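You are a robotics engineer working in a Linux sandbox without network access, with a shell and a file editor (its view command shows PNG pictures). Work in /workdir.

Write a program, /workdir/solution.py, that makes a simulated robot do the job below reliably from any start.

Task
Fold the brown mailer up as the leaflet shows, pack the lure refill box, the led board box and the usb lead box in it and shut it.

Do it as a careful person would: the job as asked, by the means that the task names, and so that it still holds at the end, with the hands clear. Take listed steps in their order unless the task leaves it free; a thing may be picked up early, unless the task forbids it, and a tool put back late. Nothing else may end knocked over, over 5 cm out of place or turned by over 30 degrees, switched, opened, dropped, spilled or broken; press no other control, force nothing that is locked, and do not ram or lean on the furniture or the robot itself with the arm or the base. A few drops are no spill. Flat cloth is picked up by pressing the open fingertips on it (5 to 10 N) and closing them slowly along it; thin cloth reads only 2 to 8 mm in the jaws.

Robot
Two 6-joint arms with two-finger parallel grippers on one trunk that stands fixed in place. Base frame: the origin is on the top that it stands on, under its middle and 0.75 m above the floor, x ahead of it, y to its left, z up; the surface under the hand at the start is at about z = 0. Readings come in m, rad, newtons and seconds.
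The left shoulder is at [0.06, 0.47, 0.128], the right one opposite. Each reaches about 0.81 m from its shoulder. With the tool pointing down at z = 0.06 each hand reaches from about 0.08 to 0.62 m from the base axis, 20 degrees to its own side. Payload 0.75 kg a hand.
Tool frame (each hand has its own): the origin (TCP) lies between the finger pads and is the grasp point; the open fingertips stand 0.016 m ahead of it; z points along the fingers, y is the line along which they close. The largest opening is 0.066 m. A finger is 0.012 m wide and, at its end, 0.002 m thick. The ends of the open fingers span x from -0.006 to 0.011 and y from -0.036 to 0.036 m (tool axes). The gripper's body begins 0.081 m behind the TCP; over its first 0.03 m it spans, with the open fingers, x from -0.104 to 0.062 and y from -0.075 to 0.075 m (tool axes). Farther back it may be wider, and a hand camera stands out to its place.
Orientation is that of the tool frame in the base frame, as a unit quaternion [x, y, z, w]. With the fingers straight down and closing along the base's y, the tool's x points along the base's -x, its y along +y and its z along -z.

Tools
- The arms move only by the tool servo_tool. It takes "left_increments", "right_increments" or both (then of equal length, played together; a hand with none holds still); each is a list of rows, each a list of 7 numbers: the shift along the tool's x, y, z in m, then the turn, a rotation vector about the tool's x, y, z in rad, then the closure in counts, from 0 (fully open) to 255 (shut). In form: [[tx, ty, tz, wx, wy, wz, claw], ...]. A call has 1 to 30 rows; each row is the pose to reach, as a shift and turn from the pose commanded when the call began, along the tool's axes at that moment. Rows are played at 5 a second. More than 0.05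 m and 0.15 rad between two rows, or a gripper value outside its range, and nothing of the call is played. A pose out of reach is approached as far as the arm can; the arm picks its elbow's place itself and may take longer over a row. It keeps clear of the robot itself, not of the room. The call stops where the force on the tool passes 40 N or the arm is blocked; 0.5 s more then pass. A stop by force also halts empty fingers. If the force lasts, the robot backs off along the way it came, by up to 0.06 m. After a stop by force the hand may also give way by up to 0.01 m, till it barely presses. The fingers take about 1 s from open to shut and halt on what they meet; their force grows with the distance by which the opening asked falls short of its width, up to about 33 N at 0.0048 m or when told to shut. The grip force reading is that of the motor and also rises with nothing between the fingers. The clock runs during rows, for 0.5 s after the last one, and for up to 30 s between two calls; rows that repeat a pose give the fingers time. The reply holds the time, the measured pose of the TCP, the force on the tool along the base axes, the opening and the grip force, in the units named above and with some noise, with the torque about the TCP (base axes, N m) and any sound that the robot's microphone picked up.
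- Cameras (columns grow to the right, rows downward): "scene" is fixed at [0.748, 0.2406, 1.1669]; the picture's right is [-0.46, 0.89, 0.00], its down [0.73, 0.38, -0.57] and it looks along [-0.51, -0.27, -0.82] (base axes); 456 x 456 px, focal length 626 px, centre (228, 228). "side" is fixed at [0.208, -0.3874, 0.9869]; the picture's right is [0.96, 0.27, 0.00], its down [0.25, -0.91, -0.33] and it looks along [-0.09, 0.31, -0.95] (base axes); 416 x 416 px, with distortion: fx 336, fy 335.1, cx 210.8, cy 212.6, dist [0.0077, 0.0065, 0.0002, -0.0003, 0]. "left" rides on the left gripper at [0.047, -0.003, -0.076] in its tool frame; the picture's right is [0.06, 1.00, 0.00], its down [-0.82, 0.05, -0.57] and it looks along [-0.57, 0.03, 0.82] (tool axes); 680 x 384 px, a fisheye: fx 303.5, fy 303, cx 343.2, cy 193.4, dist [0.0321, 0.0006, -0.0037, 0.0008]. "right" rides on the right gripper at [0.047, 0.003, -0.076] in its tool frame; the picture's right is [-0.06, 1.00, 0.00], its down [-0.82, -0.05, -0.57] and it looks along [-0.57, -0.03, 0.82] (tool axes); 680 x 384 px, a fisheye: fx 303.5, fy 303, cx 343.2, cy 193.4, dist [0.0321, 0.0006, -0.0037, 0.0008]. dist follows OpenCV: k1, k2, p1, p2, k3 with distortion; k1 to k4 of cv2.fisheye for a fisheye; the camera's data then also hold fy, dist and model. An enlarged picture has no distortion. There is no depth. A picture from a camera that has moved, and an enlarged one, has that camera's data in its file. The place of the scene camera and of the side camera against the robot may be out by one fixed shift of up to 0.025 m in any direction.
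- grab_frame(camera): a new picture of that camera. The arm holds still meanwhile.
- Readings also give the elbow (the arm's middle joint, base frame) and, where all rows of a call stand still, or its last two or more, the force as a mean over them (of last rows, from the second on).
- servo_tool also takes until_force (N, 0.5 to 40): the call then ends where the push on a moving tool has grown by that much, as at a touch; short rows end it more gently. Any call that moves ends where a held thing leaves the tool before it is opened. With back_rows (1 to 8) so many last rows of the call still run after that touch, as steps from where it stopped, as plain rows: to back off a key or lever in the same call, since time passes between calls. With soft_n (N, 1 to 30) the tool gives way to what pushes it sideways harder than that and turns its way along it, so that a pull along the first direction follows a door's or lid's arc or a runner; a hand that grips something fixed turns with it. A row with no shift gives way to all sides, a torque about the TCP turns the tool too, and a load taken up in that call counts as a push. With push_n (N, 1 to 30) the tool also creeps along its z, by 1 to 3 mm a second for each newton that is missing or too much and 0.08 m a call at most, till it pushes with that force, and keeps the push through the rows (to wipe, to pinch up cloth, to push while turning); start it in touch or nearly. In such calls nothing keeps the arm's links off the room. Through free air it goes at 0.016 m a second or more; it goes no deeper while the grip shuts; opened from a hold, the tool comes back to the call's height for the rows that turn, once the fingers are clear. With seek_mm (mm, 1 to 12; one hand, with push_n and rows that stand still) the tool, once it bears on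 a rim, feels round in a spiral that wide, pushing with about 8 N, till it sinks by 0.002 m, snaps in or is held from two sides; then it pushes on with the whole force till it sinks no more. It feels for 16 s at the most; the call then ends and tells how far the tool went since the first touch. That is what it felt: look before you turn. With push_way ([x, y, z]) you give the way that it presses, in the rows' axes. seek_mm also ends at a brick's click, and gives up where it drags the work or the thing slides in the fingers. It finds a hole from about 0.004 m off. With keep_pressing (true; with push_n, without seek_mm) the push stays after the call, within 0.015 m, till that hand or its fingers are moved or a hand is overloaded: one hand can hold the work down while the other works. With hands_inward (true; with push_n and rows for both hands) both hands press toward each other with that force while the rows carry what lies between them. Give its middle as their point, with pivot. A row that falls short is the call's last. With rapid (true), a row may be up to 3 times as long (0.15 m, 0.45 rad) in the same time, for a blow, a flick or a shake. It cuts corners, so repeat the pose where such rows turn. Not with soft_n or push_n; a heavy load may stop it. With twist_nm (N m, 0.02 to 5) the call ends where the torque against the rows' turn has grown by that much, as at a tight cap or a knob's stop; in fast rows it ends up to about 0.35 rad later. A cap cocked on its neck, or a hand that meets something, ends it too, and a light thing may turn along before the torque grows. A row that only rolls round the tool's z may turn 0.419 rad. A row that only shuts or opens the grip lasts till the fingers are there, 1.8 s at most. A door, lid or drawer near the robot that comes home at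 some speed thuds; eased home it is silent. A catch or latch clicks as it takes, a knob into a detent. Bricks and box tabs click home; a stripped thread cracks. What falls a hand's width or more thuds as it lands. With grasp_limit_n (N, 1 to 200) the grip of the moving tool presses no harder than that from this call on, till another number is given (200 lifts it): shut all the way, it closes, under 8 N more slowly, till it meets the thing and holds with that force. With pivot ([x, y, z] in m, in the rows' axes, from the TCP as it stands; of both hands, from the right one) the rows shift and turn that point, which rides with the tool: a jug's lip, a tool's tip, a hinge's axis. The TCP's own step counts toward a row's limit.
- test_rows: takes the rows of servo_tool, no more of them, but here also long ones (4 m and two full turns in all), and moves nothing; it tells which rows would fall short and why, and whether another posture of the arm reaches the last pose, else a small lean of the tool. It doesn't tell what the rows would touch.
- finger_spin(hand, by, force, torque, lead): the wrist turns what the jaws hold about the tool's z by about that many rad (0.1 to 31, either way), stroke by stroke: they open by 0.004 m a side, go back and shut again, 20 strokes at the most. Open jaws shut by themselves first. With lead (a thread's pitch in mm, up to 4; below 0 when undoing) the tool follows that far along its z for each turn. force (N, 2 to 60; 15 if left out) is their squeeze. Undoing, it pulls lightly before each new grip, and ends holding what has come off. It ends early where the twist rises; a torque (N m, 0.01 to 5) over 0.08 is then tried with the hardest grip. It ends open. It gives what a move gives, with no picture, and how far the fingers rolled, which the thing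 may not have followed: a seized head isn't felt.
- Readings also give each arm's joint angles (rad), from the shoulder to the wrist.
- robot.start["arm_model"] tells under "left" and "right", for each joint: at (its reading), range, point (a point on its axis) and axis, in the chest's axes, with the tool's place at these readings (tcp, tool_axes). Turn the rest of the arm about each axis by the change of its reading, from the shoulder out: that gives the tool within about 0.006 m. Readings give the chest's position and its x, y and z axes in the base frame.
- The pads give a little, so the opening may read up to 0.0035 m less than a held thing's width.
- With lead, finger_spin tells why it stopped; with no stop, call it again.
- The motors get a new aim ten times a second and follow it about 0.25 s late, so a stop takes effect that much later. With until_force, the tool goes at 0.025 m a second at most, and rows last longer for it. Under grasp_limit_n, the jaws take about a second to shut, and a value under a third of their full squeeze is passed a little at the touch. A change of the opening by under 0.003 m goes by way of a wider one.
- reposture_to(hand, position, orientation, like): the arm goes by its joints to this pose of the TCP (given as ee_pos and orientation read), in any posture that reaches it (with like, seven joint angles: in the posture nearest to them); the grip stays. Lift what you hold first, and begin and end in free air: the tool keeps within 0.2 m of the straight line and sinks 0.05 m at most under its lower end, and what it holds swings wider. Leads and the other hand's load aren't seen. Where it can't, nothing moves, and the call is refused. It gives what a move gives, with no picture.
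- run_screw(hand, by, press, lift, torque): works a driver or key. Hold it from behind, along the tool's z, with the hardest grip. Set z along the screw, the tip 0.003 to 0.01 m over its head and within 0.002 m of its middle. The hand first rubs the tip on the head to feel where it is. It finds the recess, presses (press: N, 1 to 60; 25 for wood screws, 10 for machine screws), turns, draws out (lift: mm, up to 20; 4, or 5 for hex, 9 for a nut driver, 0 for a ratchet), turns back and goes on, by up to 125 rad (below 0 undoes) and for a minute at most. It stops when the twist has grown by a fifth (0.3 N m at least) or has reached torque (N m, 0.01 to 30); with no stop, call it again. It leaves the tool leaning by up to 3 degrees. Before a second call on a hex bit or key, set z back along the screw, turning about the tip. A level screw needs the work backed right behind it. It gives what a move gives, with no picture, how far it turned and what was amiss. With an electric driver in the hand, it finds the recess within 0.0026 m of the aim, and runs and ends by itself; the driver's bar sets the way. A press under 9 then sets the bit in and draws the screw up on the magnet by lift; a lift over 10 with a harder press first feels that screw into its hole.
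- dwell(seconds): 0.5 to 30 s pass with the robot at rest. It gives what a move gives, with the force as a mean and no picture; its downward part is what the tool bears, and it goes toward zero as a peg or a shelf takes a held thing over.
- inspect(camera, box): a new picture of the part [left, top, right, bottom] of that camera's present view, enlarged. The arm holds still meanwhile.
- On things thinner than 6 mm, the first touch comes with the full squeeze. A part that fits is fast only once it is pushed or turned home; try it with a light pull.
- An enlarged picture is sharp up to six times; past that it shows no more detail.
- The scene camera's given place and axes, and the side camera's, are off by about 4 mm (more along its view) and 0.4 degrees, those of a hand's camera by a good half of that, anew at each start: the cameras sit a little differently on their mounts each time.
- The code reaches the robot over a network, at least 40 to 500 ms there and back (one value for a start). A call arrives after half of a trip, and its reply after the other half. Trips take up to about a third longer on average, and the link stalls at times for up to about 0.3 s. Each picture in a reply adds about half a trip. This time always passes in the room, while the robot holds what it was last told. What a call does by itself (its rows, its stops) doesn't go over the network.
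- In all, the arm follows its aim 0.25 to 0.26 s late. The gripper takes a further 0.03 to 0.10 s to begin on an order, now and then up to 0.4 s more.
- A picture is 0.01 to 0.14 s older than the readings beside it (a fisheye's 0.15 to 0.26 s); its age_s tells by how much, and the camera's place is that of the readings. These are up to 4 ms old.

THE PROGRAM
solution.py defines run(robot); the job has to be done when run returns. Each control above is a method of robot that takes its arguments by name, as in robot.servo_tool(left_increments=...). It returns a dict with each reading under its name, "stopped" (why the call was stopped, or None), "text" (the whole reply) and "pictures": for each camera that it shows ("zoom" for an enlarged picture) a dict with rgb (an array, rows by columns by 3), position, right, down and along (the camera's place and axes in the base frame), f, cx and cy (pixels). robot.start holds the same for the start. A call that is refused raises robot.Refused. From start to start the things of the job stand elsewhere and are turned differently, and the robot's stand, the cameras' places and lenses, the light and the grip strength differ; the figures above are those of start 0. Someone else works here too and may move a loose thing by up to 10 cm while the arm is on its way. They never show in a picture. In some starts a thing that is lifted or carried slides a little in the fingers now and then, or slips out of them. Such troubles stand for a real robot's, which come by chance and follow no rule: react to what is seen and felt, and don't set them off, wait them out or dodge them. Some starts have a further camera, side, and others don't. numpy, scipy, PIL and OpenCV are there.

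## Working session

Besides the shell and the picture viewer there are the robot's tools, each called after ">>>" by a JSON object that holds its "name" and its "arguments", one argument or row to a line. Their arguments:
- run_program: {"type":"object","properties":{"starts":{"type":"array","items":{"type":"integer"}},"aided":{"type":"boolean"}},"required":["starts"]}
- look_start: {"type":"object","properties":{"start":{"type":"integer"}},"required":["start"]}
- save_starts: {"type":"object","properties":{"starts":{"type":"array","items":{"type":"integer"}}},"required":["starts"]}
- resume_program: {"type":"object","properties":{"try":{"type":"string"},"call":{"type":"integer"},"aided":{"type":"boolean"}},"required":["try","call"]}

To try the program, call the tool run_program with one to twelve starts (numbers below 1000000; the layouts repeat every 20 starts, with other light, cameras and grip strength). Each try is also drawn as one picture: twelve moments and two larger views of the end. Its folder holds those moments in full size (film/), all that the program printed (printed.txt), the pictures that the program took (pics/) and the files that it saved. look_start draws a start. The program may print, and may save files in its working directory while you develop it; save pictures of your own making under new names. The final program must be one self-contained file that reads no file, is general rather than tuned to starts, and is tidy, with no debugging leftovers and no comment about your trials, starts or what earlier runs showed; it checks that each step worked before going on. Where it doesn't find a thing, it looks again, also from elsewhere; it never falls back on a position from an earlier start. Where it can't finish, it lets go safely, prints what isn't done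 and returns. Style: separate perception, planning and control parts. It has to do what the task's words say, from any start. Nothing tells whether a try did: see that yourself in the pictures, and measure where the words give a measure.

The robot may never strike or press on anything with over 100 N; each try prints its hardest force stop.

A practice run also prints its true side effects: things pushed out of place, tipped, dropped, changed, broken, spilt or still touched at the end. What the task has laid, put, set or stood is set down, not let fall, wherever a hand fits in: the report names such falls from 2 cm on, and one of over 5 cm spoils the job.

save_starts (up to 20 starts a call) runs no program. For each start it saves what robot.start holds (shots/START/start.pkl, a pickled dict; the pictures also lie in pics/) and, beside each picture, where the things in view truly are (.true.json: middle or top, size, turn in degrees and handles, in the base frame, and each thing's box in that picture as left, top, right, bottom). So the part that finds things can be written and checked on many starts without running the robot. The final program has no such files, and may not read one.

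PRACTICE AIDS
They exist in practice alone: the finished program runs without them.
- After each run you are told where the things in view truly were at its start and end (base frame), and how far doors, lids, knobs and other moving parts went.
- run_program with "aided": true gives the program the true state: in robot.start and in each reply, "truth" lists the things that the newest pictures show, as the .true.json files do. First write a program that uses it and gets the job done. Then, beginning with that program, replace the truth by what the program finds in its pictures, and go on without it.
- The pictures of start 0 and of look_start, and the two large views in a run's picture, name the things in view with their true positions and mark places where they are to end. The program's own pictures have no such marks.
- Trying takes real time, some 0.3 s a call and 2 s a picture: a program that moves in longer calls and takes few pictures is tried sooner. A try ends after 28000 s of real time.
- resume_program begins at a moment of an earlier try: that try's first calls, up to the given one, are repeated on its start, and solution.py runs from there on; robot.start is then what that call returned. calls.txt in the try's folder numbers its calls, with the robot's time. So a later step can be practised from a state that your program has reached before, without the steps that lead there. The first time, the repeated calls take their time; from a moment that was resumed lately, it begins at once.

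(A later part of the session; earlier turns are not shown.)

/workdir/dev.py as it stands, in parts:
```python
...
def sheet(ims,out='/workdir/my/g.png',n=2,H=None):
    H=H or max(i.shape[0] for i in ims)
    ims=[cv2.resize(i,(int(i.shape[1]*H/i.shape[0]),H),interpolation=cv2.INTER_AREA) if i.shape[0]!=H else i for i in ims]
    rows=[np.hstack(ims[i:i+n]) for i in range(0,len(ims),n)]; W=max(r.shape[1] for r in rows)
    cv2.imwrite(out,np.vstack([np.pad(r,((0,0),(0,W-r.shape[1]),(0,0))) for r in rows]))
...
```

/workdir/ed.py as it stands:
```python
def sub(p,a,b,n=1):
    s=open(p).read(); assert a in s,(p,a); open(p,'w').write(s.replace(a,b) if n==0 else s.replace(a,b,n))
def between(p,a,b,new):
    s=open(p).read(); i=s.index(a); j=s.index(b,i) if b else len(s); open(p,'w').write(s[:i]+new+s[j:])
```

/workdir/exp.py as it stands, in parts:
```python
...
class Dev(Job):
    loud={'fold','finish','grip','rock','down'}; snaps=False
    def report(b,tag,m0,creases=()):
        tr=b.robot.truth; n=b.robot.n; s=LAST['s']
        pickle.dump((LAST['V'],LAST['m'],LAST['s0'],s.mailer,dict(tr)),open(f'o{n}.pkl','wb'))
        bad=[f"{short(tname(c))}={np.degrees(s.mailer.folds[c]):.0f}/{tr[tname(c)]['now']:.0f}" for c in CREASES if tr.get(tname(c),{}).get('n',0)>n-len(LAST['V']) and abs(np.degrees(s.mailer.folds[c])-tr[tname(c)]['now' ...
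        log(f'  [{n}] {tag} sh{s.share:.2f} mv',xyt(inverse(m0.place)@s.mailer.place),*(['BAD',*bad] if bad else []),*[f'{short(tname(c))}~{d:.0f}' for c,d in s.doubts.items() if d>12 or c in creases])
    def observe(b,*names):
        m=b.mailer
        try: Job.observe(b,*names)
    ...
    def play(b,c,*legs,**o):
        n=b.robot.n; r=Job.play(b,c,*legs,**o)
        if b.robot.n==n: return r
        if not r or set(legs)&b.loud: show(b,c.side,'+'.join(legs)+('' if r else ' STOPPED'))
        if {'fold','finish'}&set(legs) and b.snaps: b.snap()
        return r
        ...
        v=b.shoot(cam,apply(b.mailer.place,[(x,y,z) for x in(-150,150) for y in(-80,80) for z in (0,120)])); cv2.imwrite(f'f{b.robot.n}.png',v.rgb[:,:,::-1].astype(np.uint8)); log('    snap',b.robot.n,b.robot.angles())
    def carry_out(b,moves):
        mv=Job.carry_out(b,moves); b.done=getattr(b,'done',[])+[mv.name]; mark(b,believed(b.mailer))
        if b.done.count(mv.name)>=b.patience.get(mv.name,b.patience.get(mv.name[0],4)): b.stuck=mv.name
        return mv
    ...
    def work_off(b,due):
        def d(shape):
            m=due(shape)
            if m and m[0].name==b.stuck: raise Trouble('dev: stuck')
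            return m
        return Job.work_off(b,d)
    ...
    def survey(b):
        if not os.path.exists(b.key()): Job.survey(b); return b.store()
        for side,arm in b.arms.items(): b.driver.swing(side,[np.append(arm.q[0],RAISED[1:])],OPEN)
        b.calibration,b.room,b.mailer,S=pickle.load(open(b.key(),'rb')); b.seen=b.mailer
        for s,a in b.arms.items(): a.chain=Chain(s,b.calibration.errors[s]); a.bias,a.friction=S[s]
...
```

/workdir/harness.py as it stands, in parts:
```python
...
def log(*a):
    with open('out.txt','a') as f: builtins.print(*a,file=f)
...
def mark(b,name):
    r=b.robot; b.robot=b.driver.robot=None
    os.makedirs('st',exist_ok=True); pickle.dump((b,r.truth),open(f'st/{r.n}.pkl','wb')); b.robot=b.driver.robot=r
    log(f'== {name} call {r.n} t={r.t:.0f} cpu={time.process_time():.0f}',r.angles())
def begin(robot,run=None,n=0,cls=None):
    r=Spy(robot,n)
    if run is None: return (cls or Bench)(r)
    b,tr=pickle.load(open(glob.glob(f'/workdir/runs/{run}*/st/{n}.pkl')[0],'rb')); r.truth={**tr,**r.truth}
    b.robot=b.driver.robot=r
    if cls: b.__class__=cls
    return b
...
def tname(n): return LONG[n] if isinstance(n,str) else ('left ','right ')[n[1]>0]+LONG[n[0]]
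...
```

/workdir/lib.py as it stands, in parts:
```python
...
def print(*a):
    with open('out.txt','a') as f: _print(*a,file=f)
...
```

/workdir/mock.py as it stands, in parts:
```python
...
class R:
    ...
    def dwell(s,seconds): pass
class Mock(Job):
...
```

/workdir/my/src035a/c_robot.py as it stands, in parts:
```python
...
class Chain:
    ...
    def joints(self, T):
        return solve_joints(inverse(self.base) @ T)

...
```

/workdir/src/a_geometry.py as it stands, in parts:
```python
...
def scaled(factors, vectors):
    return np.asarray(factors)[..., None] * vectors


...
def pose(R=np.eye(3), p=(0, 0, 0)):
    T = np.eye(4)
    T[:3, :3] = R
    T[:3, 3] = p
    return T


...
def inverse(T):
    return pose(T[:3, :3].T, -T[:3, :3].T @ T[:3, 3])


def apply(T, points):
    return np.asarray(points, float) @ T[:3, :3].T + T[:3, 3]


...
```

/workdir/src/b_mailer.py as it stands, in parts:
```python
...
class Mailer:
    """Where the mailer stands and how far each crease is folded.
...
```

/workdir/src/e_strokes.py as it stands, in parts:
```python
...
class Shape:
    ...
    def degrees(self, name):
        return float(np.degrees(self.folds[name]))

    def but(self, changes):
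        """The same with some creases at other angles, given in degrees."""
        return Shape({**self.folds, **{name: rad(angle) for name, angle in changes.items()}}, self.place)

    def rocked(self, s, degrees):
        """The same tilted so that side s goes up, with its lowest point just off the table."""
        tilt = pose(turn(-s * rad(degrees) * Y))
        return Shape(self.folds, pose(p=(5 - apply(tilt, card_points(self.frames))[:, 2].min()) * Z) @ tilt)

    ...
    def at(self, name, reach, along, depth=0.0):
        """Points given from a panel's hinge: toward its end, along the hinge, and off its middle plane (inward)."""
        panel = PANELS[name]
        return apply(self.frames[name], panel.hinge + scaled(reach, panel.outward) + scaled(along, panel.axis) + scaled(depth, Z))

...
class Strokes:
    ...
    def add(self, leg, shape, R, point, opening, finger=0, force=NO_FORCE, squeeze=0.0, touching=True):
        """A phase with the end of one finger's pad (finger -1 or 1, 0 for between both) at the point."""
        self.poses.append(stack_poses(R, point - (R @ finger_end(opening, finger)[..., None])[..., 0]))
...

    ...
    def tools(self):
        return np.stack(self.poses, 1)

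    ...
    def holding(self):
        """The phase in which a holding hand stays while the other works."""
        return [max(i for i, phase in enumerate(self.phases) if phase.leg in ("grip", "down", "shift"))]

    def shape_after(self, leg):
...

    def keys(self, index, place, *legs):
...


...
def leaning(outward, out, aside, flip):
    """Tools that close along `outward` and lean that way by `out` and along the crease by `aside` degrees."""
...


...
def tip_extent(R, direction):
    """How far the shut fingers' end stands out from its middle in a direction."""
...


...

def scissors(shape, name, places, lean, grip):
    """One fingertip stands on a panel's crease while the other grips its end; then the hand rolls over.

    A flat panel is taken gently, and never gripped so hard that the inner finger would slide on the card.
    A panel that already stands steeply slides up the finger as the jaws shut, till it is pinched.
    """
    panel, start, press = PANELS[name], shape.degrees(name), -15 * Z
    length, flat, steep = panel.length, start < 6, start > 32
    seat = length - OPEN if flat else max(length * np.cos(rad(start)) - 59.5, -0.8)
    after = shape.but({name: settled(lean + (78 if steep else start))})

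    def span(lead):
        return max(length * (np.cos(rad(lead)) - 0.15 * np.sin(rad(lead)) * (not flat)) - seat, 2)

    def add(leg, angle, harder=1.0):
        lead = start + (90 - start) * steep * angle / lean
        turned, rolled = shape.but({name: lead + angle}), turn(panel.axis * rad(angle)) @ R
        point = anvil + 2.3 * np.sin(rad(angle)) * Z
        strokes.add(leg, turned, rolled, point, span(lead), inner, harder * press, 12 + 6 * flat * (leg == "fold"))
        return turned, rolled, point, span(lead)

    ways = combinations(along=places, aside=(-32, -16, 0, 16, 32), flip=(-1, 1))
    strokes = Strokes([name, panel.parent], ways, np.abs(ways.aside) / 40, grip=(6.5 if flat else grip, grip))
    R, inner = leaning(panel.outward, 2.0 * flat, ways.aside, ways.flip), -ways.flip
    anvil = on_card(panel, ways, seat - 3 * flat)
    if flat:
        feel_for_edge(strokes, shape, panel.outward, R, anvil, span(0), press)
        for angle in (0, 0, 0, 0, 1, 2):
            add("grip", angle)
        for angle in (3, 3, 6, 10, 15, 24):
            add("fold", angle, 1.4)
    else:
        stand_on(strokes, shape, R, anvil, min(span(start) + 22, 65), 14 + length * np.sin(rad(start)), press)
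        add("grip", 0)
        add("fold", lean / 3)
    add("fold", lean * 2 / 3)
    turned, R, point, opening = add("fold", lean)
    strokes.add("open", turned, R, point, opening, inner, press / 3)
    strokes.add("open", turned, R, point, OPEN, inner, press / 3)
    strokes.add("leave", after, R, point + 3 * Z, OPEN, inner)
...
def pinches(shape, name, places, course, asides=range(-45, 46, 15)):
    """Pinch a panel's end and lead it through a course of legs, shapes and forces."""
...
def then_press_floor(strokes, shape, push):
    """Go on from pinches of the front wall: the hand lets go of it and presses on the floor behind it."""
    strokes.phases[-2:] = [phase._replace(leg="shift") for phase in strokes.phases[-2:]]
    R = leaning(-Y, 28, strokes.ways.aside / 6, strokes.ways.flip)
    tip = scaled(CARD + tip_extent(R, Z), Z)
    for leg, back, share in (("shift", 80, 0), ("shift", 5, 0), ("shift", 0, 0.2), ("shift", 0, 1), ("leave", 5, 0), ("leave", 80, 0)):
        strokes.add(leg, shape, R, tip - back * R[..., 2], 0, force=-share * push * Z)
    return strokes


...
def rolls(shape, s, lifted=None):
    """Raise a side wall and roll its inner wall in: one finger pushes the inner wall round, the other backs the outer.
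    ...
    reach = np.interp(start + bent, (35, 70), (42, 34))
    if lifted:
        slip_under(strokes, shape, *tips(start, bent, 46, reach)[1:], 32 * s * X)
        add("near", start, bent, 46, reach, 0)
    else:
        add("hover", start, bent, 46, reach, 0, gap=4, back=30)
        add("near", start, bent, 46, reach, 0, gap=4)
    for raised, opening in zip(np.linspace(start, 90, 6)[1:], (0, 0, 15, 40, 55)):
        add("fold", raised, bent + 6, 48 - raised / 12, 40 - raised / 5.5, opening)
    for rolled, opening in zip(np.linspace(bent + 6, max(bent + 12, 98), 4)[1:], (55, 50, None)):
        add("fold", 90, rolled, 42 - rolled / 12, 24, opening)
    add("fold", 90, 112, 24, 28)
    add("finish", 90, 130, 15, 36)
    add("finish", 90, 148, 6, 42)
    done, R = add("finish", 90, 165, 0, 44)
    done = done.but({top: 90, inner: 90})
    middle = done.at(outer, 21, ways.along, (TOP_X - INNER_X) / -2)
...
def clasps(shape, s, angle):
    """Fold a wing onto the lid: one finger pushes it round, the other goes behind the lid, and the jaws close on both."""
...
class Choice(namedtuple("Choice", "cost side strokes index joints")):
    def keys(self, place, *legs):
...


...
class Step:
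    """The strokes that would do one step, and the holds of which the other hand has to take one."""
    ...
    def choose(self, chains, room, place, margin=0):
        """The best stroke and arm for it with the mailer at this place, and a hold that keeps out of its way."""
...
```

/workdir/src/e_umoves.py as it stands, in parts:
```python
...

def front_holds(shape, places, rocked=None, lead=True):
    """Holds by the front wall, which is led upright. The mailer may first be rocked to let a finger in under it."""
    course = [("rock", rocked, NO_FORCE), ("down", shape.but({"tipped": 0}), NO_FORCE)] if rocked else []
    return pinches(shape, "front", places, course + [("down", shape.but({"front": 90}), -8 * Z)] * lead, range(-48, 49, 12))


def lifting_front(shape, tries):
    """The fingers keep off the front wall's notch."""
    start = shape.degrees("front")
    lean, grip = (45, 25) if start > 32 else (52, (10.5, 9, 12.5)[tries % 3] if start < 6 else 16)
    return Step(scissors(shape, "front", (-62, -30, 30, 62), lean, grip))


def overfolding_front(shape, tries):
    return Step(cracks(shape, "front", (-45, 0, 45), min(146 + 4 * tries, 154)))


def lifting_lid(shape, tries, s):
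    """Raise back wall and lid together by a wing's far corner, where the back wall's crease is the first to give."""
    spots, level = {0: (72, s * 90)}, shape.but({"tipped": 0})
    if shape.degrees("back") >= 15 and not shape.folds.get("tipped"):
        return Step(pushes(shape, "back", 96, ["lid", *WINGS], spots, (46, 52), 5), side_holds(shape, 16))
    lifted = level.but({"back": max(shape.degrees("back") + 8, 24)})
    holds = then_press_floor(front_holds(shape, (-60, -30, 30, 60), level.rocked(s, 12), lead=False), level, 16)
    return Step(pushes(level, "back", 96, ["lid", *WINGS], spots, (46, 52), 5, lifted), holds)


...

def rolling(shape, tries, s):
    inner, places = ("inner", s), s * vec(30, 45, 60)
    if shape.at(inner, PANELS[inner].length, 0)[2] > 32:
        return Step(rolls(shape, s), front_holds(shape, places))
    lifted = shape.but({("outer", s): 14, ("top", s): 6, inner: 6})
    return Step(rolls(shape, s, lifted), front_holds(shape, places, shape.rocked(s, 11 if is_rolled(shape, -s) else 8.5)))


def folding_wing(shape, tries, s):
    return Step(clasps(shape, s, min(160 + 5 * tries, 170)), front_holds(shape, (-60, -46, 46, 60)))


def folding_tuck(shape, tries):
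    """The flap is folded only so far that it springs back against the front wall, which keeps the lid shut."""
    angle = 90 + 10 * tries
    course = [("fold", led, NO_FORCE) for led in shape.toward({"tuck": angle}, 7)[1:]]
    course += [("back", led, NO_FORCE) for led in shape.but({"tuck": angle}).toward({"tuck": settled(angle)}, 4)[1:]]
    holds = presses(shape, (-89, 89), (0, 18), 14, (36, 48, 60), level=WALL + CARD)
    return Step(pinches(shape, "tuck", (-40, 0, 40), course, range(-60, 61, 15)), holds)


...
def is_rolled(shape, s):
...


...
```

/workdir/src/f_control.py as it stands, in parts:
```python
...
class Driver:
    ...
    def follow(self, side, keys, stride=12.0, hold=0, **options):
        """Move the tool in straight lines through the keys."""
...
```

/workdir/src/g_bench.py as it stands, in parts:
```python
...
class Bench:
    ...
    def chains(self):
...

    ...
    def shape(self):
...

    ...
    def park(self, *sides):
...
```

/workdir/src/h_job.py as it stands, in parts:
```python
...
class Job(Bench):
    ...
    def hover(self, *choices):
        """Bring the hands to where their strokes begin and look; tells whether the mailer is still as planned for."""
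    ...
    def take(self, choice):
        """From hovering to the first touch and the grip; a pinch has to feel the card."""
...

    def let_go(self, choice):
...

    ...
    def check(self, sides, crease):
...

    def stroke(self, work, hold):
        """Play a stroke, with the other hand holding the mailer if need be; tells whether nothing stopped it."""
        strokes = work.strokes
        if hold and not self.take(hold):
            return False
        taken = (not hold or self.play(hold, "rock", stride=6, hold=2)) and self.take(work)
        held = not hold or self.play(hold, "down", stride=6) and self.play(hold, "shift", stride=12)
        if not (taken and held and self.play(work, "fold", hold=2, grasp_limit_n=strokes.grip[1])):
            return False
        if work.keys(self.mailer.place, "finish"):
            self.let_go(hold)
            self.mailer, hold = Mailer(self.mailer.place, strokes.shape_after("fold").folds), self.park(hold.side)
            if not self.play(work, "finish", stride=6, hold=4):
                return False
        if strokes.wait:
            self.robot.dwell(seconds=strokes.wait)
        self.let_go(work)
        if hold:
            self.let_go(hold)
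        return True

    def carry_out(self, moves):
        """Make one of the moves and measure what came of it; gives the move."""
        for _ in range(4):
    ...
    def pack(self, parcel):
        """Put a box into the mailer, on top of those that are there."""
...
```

```bash
cd /workdir; ls runs/039_start8/film; sed -n '55,68p' runs/039_start8/calls.txt | cut -c1-250; ls runs/039_start8/pics | sed -n '20,34p' | tr '\n' ' '; python3 - <<'E'
from dev import *
ims=[cv2.imread(f) for f in ['runs/039_start8/f49.png','runs/039_start8/f65.png','runs/039_start8/f87.png']]
sheet(ims,n=3,H=456)
E
```

```text
00_0s.png
01_30s.png
02_49s.png
03_78s.png
04_112s.png
05_143s.png
06_174s.png
07_228s.png
08_287s.png
09_364s.png
10_431s.png
11_514s.png
55 130.8 s servo_tool
56 131.2 s grab_frame
57 131.8 s grab_frame
58 134.3 s servo_tool
59 136.2 s servo_tool
60 139.7 s servo_tool
61 142.6 s servo_tool
62 145.7 s servo_tool
63 152.1 s servo_tool
64 158.7 s servo_tool
65 159.0 s inspect
66 165.1 s dwell
67 170.4 s servo_tool
68 173.9 s servo_tool
026_zoom.png 029_right.json 029_right.png 030_zoom.json 030_zoom.png 032_right.json 032_right.png 039_zoom.json 039_zoom.png 041_right.json 041_right.png 042_zoom.json 042_zoom.png 045_right.json 045_right.png 
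```

View /workdir/my/g.png

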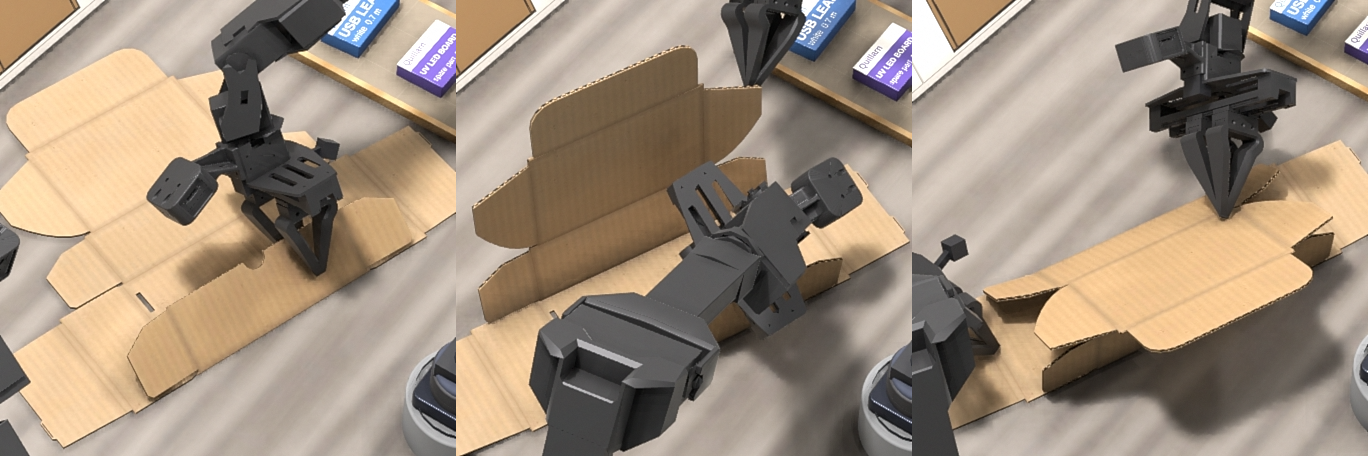

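```bash
cd /workdir; cat ed.py; cp -r src my/src039; python3 - <<'E'
from ed import *
sub('src/e_strokes.py','''    strokes.phases[-2:] = [phase._replace(leg="shift") for phase in strokes.phases[-2:]]
    R = leaning(-Y, 28, strokes.ways.aside / 6, strokes.ways.flip)
    tip = scaled(CARD + tip_extent(R, Z), Z)
    for leg, back, share in (("shift", 80, 0), ("shift", 5, 0), ("shift", 0, 0.2), ("shift", 0, 1), ("leave", 5, 0), ("leave", 80, 0)):
''','''    strokes.phases[-2:] = [phase._replace(leg="shift") for phase in strokes.phases[-2:]]
    strokes.poses[-1] = pose(p=25 * Z) @ strokes.poses[-1]
    R = leaning(-Y, 26, strokes.ways.aside / 6, strokes.ways.flip)
    tip = scaled(strokes.ways.along / 2, -X) + 4 * Y + scaled(CARD + tip_extent(R, Z), Z)
    for leg, back, share in (("shift", 105, 0), ("shift", 5, 0), ("shift", 0, 0.2), ("shift", 0, 1), ("leave", 5, 0), ("leave", 80, 0)):
''')
sub('src/e_strokes.py','''phase.leg in ("grip", "down", "shift"))]''','''phase.leg in ("grip", "down", "shift", "lead"))]''')
sub('src/e_strokes.py','''        add("fold", raised, bent + 6, 48 - raised / 12, 40 - raised / 5.5, opening)''','''        add("raise", raised, bent + 6, 48 - raised / 12, 40 - raised / 5.5, opening)''')
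between('src/e_umoves.py','def front_holds','def lifting_front','''def front_holds(shape, places, course):
    return pinches(shape, "front", places, course, range(-48, 49, 12))


def rocking(shape, s, degrees):
    """The course on which a hand that holds the front wall tilts the mailer, so that a finger can go in under side s."""
    return [("rock", shape.rocked(s, degrees), NO_FORCE), ("down", shape, NO_FORCE)]


''')
sub('src/e_umoves.py','''front_holds(shape, (-60, -30, 30, 60), level.rocked(s, 12), lead=False)''','''front_holds(shape, (-60, -30, 30, 60), rocking(level, s, 12))''')
between('src/e_umoves.py','def rolling','def folding_tuck','''def rolling(shape, tries, s):
    """The front wall leans out while the side rises, or its ear would bar the way; then it is led upright."""
    inner, places = ("inner", s), s * vec(30, 45, 60)
    course = [("down", shape.but({"front": min(shape.degrees("front"), 73)}), -8 * Z), ("lead", shape.but({"front": 90}), -8 * Z)]
    if shape.at(inner, PANELS[inner].length, 0)[2] > 32:
        return Step(rolls(shape, s), front_holds(shape, places, course))
    lifted = shape.but({("outer", s): 14, ("top", s): 6, inner: 6})
    return Step(rolls(shape, s, lifted), front_holds(shape, places, rocking(shape, s, 11 if is_rolled(shape, -s) else 8.5) + course))


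def folding_wing(shape, tries, s):
    holds = front_holds(shape, (-60, -46, 46, 60), [("down", shape.but({"front": 90}), -8 * Z)])
    return Step(clasps(shape, s, min(160 + 5 * tries, 170)), holds)


''')
between('src/h_job.py','    def stroke(self','    def carry_out','''    def stroke(self, work, hold):
        """Play a stroke, with the other hand holding the mailer if need be; tells whether nothing stopped it."""
        def holder(leg, **options):
            return hold is None or self.play(hold, leg, **options)

        strokes = work.strokes
        if not ((hold is None or self.take(hold)) and holder("rock", stride=6, hold=2) and self.take(work)
                and holder("down", stride=6) and holder("shift", stride=12) and self.play(work, "raise")
                and holder("lead", stride=6) and self.play(work, "fold", hold=2, grasp_limit_n=strokes.grip[1])):
            return False
        if work.keys(self.mailer.place, "finish"):
            self.let_go(hold)
            self.mailer, hold = Mailer(self.mailer.place, strokes.shape_after("fold").folds), self.park(hold.side)
            if not self.play(work, "finish", stride=6, hold=4):
                return False
        if strokes.wait:
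            self.robot.dwell(seconds=strokes.wait)
        self.let_go(work)
        if hold:
            self.let_go(hold)
        return True

''')
sub('exp.py',"loud={'fold','finish','grip','rock','down'}","loud={'fold','finish','grip','rock','down','raise','lead','shift'}")
sub('exp.py',"if {'fold','finish'}&set(legs) and b.snaps","if {'fold','finish','raise','lead','shift','down'}&set(legs) and b.snaps")
E
python3 - <<'E'
from dev import *
p=PANELS['front']; print(p.axis)
E
timeout 300 python3 mock.py 8 4
```

```text
def sub(p,a,b,n=1):
    s=open(p).read(); assert a in s,(p,a); open(p,'w').write(s.replace(a,b) if n==0 else s.replace(a,b,n))
def between(p,a,b,new):
    s=open(p).read(); i=s.index(a); j=s.index(b,i) if b else len(s); open(p,'w').write(s[:i]+new+s[j:])
[-1.  0.  0.]
8 ok [366. 124. 111.] slides 6 sim 675 cpu 37 0.2 0.3 0.6 0.0 0.7 2.0 1.0 0.3 0.4 0.8 0.3 1.8 |2| 0.0 0.0 0.0 |3| 0.1 0.1 1.0 0.2
4 ok [329. -10. 102.] slides 12 sim 780 cpu 53 0.3 0.4 0.4 0.4 0.7 0.8 0.5 0.3 0.5 0.2 0.9 1.6 |7| 0.0 0.0 0.0 |8| 0.1 0.2 0.7 0.6
```

```bash
cd /workdir; python3 - <<'E'
from ed import *
sub('src/e_strokes.py','''def scissors(shape, name, places, lean, grip):''','''Pry = namedtuple("Pry", "tilt first_grip eased grip press")


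def scissors(shape, name, places, lean, pry):''')
sub('src/e_strokes.py','''    panel, start, press = PANELS[name], shape.degrees(name), -15 * Z
    length, flat, steep''','''    panel, start, press = PANELS[name], shape.degrees(name), -pry.press * Z
    length, flat, steep''')
sub('src/e_strokes.py','def add(leg, angle, harder=1.0):','def add(leg, angle):')
sub('src/e_strokes.py','inner, harder * press, 12 + 6 * flat * (leg == "fold"))','inner, press, 12)')
sub('src/e_strokes.py','grip=(6.5 if flat else grip, grip))','grip=(pry.first_grip, pry.grip))')
sub('src/e_strokes.py','leaning(panel.outward, 2.0 * flat, ways.aside','leaning(panel.outward, pry.tilt, ways.aside')
sub('src/e_strokes.py','''        for angle in (0, 0, 0, 0, 1, 2):
            add("grip", angle)
        for angle in (3, 3, 6, 10, 15, 24):
            add("fold", angle, 1.4)
''','''        for angle in np.zeros(4):
            add("grip", angle)
        for angle in np.linspace(0, pry.eased, 4)[1:]:
            add("raise", angle)
        for angle in (pry.eased, pry.eased, 8, 12, 17, 24):
            add("fold", angle)
''')
between('src/e_umoves.py','def lifting_front','def overfolding_front','''PRIES = [Pry(3.5, 6.5, 3, 9, 15)]


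def lifting_front(shape, tries):
    """The fingers keep off the front wall's notch."""
    start = shape.degrees("front")
    lean, grip = (45, 25) if start > 32 else (52, 16)
    pry = PRIES[tries % len(PRIES)] if start < 6 else Pry(0, grip, 0, grip, 15)
    return Step(scissors(shape, "front", (-62, -30, 30, 62), lean, pry))


''')
E
cat > solution.py <<'E'
import sys; sys.path.insert(0,'/workdir')
from exp import *
def probe(b,pry,v,side):
    name='front'; L=63; st=scissors(b.shape,name,[v.along],52,pry); i=[k for k,w in enumerate(st.ways) if w.aside==0 and w.flip==v.flip][0]; flip=v.flip; panel=PANELS[name]
    c=Choice(0,side,st,i,b.chains[side].joints(b.mailer.place@st.tools[i]))
    if not b.hover(c): log('nohover'); b.hover(c)
    arm=b.arms[side]; out=[]
    def note(tag,pic=True):
        g=b.robot.last[side+'_gripper_force'] if side+'_gripper_force' in b.robot.last else -1
        M=inverse(b.mailer.place)@arm.tool; A,B=apply(M,(TIP_X,-flip*arm.opening/2,TIP)),apply(M,(TIP_X,flip*arm.opening/2,TIP)); e=0
        if pic: b.robot.grab_frame(camera='scene'); e=L*np.sin(rad(b.robot.truth[tname(name)]['now']))
        out.append(f'{tag} op{arm.opening:.1f} g{g:.0f} A{(A-panel.hinge)@panel.outward:.1f},{A[2]:.1f} Bz{B[2]:.1f}'+f' e{e:.1f}'*pic); return e-B[2],e
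    Job.play(b,c,'hover','near',hold=1); Job.play(b,c,'set'); Job.play(b,c,'grip',hold=1,grasp_limit_n=pry.first_grip); note('grip',False)
    Job.play(b,c,'raise'); note('| raise')
    K=c.keys(b.mailer.place,'fold'); b.driver.follow(side,K[:4],9.,grasp_limit_n=pry.grip); r=note('| fold')
    g=c.keys(b.mailer.place,'grip')[0]; b.driver.follow(side,[g,Key(g.tool,OPEN),Key(pose(p=14*Z)@g.tool,OPEN)],9.,grasp_limit_n=200)
    log('PROBE',tuple(pry),*out); return r
@guarded
def run(robot):
    b=begin(robot,cls=Dev); b.snaps=True; b.survey(); mark(b,'cal')
    w=lifting_front(b.shape,0).choose(b.chains,b.room,b.mailer.place).work; v=w.strokes.ways[w.index]; res=[]
    for p in((2,6.5,2,9,15),(3.5,5,3,9,15),(3.5,7.5,3,7.5,15),(5,5,5,9,18),(3.5,6.5,5,12,15)):
        res.append((probe(b,Pry(*p),v,w.side),Pry(*p)))
    b.check([w.side],'front'); mark(b,'probed')
    good=[p for (lag,e),p in sorted(res,key=lambda r:-r[0][0]) if e>7]; log('good',[tuple(p) for p in good])
    if good: dev.PRIES[:]=good
    b.patience={**b.patience,('lift','front'):7,('lift','back'):3}
    b.work_off(b.agenda.walls)
    for p in PARCELS: b.pack(p); mark(b,p.name)
    b.work_off(b.agenda.lid)
E
timeout 100 python3 -c "
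from mock import *
b=Mock(8); print(lifting_front(b.shape,0).choose(b.chains,b.room,b.mailer.place).cost)"
```

```text
0.18389546101641296
```

>>> {"name": "run_program", "arguments": {
  "starts": [8,4],
  "aided": true
}}

```text
start 8: the program ran to its end; ended at 661 s after 306 calls; force stops 1, the hardest at 43 N; side effects: mailer left inner is still touched; picture: runs/040_start8/film.png
truly, at the start (base frame, m): brown mailer middle [0.206, -0.016, 0.002], turned -109.0 degrees; lure refill box middle [0.133, -0.321, 0.02], turned -94.0 degrees; brown mailer inside top [0.21, -0.018, 0.003], turned -109.0 degrees; led board box middle [0.221, -0.322, 0.02], turned -91.0 degrees; usb lead box middle [0.309, -0.322, 0.021], turned -87.0 degrees; spares board middle [0.221, -0.322, 0.006], turned -91.0 degrees; brown mailer right lid wing middle [0.338, -0.172, 0.002], turned to 0.0 degrees (shut 90.0, open 0.0); brown mailer right back ear middle [0.251, -0.153, 0.002], turned to 0.0 degrees (shut 90.0, open 0.0); brown mailer right inner wall middle [0.143, -0.2, 0.002], turned to 0.0 degrees (shut 90.0, open 0.0); brown mailer left inner wall middle [0.269, 0.167, 0.002], turned to 0.0 degrees (shut 90.0, open 0.0); brown mailer right wall top middle [0.154, -0.168, 0.002], turned to 0.0 degrees (shut 90.0, open 0.0); brown mailer right outer wall middle [0.166, -0.135, 0.002], turned to -0.0 degrees (shut 90.0, open 0.0); brown mailer left wall top middle [0.258, 0.135, 0.002], turned to 0.0 degrees (shut 90.0, open 0.0); brown mailer lid middle [0.371, -0.073, 0.002], turned to -0.0 degrees (shut 90.0, open 0.0); brown mailer tuck flap middle [0.449, -0.099, 0.002], turned to -0.0 degrees (shut 90.0, open 0.0); brown mailer back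 wall middle [0.29, -0.045, 0.002], turned to -0.0 degrees (shut 90.0, open 0.0)
truly, at the end (base frame, m): brown mailer middle [0.315, 0.08, 0.002], turned 102.0 degrees; lure refill box middle [0.133, -0.321, 0.02], turned -94.0 degrees; brown mailer inside top [0.311, 0.079, 0.003], turned 102.0 degrees; led board box middle [0.221, -0.322, 0.02], turned -91.0 degrees; usb lead box middle [0.309, -0.323, 0.021], turned -87.0 degrees; brown mailer left inner wall middle [0.337, -0.024, 0.065], turned to 78.1 degrees (shut 90.0, open 0.0); brown mailer left front ear middle [0.37, -0.005, 0.035], turned to 79.0 degrees (shut 90.0, open 0.0); brown mailer left wall top middle [0.343, -0.053, 0.052], turned to 35.7 degrees (shut 90.0, open 0.0); brown mailer left outer wall middle [0.338, -0.032, 0.025], turned to 48.2 degrees (shut 90.0, open 0.0); brown mailer left back ear middle [0.294, -0.024, 0.037], turned to 72.7 degrees (shut 90.0, open 0.0); brown mailer left lid wing middle [0.249, -0.041, 0.115], turned to 0.7 degrees (shut 90.0, open 0.0); brown mailer front wall middle [0.375, 0.092, 0.032], turned to 81.6 degrees (shut 90.0, open 0.0); brown mailer back wall middle [0.251, 0.067, 0.032], turned to 73.9 degrees (shut 90.0, open 0.0); brown mailer lid middle [0.228, 0.062, 0.115], turned to -0.2 degrees (shut 90.0, open 0.0); brown mailer tuck flap middle [0.205, 0.057, 0.194], turned to 0.0 degrees (shut 90.0, open 0.0); brown mailer right front ear middle [0.332, 0.183, 0.035], turned to 71.6 degrees (shut 90.0, open 0.0)
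truly, parts that move: brown mailer right lid wing turns from 90 (shut) to 0 (open) degrees: 0 at the start, -1.8 to 6.1 on the way, 6.1 at the end; brown mailer right back ear turns from 90 (shut) to 0 (open) degrees: 0 at the start, -13.2 to 120.2 on the way, 63.5 at the end; brown mailer right inner wall turns from 90 (shut) to 0 (open) degrees: 0 at the start, -0.1 to 0.6 on the way, 0.6 at the end; brown mailer left inner wall turns from 90 (shut) to 0 (open) degrees: 0 at the start, 0 to 110 on the way, 78.1 at the end; brown mailer right wall top turns from 90 (shut) to 0 (open) degrees: 0 at the start, -0.1 to 0.9 on the way, 0.7 at the end; brown mailer right outer wall turns from 90 (shut) to 0 (open) degrees: -0 at the start, -0 to 2.2 on the way, 0.3 at the end; brown mailer left wall top turns from 90 (shut) to 0 (open) degrees: 0 at the start, -1.3 to 61.1 on the way, 35.7 at the end; brown mailer lid turns from 90 (shut) to 0 (open) degrees: -0 at the start, -3.6 to 12.5 on the way, -0.2 at the end

start 4: the program ran to its end; ended at 105 s after 57 calls; force stops 0; side effects: none; picture: runs/040_start4/film.png
truly, at the start (base frame, m): brown mailer middle [0.269, -0.15, 0.002], turned 112.0 degrees; lure refill box middle [0.355, 0.206, 0.02], turned 37.0 degrees; brown mailer inside top [0.265, -0.152, 0.003], turned 112.0 degrees; led board box middle [0.298, 0.272, 0.02], turned 40.0 degrees; usb lead box middle [0.241, 0.339, 0.021], turned 44.0 degrees; brown mailer front wall middle [0.35, -0.117, 0.002], turned to 0.0 degrees (shut 90.0, open 0.0); brown mailer right front ear middle [0.305, -0.011, 0.002], turned to -0.0 degrees (shut 90.0, open 0.0); brown mailer right outer wall middle [0.221, -0.035, 0.002], turned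 to -0.0 degrees (shut 90.0, open 0.0); brown mailer right wall top middle [0.208, -0.002, 0.002], turned to 0.0 degrees (shut 90.0, open 0.0); brown mailer left front ear middle [0.392, -0.224, 0.002], turned to -0.0 degrees (shut 90.0, open 0.0); brown mailer right inner wall middle [0.195, 0.029, 0.002], turned to 0.0 degrees (shut 90.0, open 0.0); brown mailer right back ear middle [0.145, -0.077, 0.002], turned to 0.0 degrees (shut 90.0, open 0.0); brown mailer back wall middle [0.187, -0.184, 0.002], turned to -0.0 degrees (shut 90.0, open 0.0); brown mailer left outer wall middle [0.316, -0.266, 0.002], turned to -0.0 degrees (shut 90.0, open 0.0); brown mailer left wall top middle [0.329, -0.298, 0.002], turned to 0.0 degrees (shut 90.0, open 0.0); spares board middle [0.298, 0.272, 0.006], turned 40.0 degrees
truly, at the end (base frame, m): brown mailer middle [0.234, -0.168, 0.002], turned 112.0 degrees; lure refill box middle [0.355, 0.206, 0.02], turned 37.0 degrees; brown mailer inside top [0.23, -0.169, 0.003], turned 112.0 degrees; led board box middle [0.298, 0.272, 0.02], turned 40.0 degrees; usb lead box middle [0.241, 0.339, 0.021], turned 44.0 degrees; brown mailer right front ear middle [0.27, -0.028, 0.002], turned to 0.2 degrees (shut 90.0, open 0.0); brown mailer front wall middle [0.315, -0.134, 0.002], turned to 0.1 degrees (shut 90.0, open 0.0); brown mailer right outer wall middle [0.186, -0.052, 0.002], turned to 0.0 degrees (shut 90.0, open 0.0); brown mailer right wall top middle [0.173, -0.02, 0.002], turned to -0.0 degrees (shut 90.0, open 0.0); brown mailer right inner wall middle [0.16, 0.012, 0.002], turned to -0.0 degrees (shut 90.0, open 0.0); brown mailer left front ear middle [0.358, -0.241, 0.002], turned to 0.4 degrees (shut 90.0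, open 0.0); brown mailer right back ear middle [0.11, -0.094, 0.002], turned to 0.0 degrees (shut 90.0, open 0.0); brown mailer back wall middle [0.152, -0.201, 0.002], turned to -0.1 degrees (shut 90.0, open 0.0); brown mailer left outer wall middle [0.281, -0.283, 0.002], turned to 0.4 degrees (shut 90.0, open 0.0); brown mailer left wall top middle [0.295, -0.315, 0.002], turned to 0.0 degrees (shut 90.0, open 0.0); brown mailer left back ear middle [0.198, -0.307, 0.002], turned to 0.3 degrees (shut 90.0, open 0.0)
truly, parts that move: brown mailer front wall turns from 90 (shut) to 0 (open) degrees: 0 at the start, -0.7 to 11.6 on the way, 0.1 at the end; brown mailer right front ear turns from 90 (shut) to 0 (open) degrees: -0 at the start, -0 to 0.2 on the way, 0.2 at the end; brown mailer right outer wall turns from 90 (shut) to 0 (open) degrees: -0 at the start, -0 to 0.2 on the way, 0 at the end; brown mailer right wall top turns from 90 (shut) to 0 (open) degrees: 0 at the start, 0 to 0 on the way, -0 at the end; brown mailer left front ear turns from 90 (shut) to 0 (open) degrees: -0 at the start, -0 to 0.4 on the way, 0.4 at the end; brown mailer right inner wall turns from 90 (shut) to 0 (open) degrees: 0 at the start, 0 to 0 on the way, -0 at the end; brown mailer right back ear turns from 90 (shut) to 0 (open) degrees: 0 at the start, 0 to 0 on the way, 0 at the end; brown mailer back wall turns from 90 (shut) to 0 (open) degrees: -0 at the start, -0.1 to 0.1 on the way, -0.1 at the end
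```

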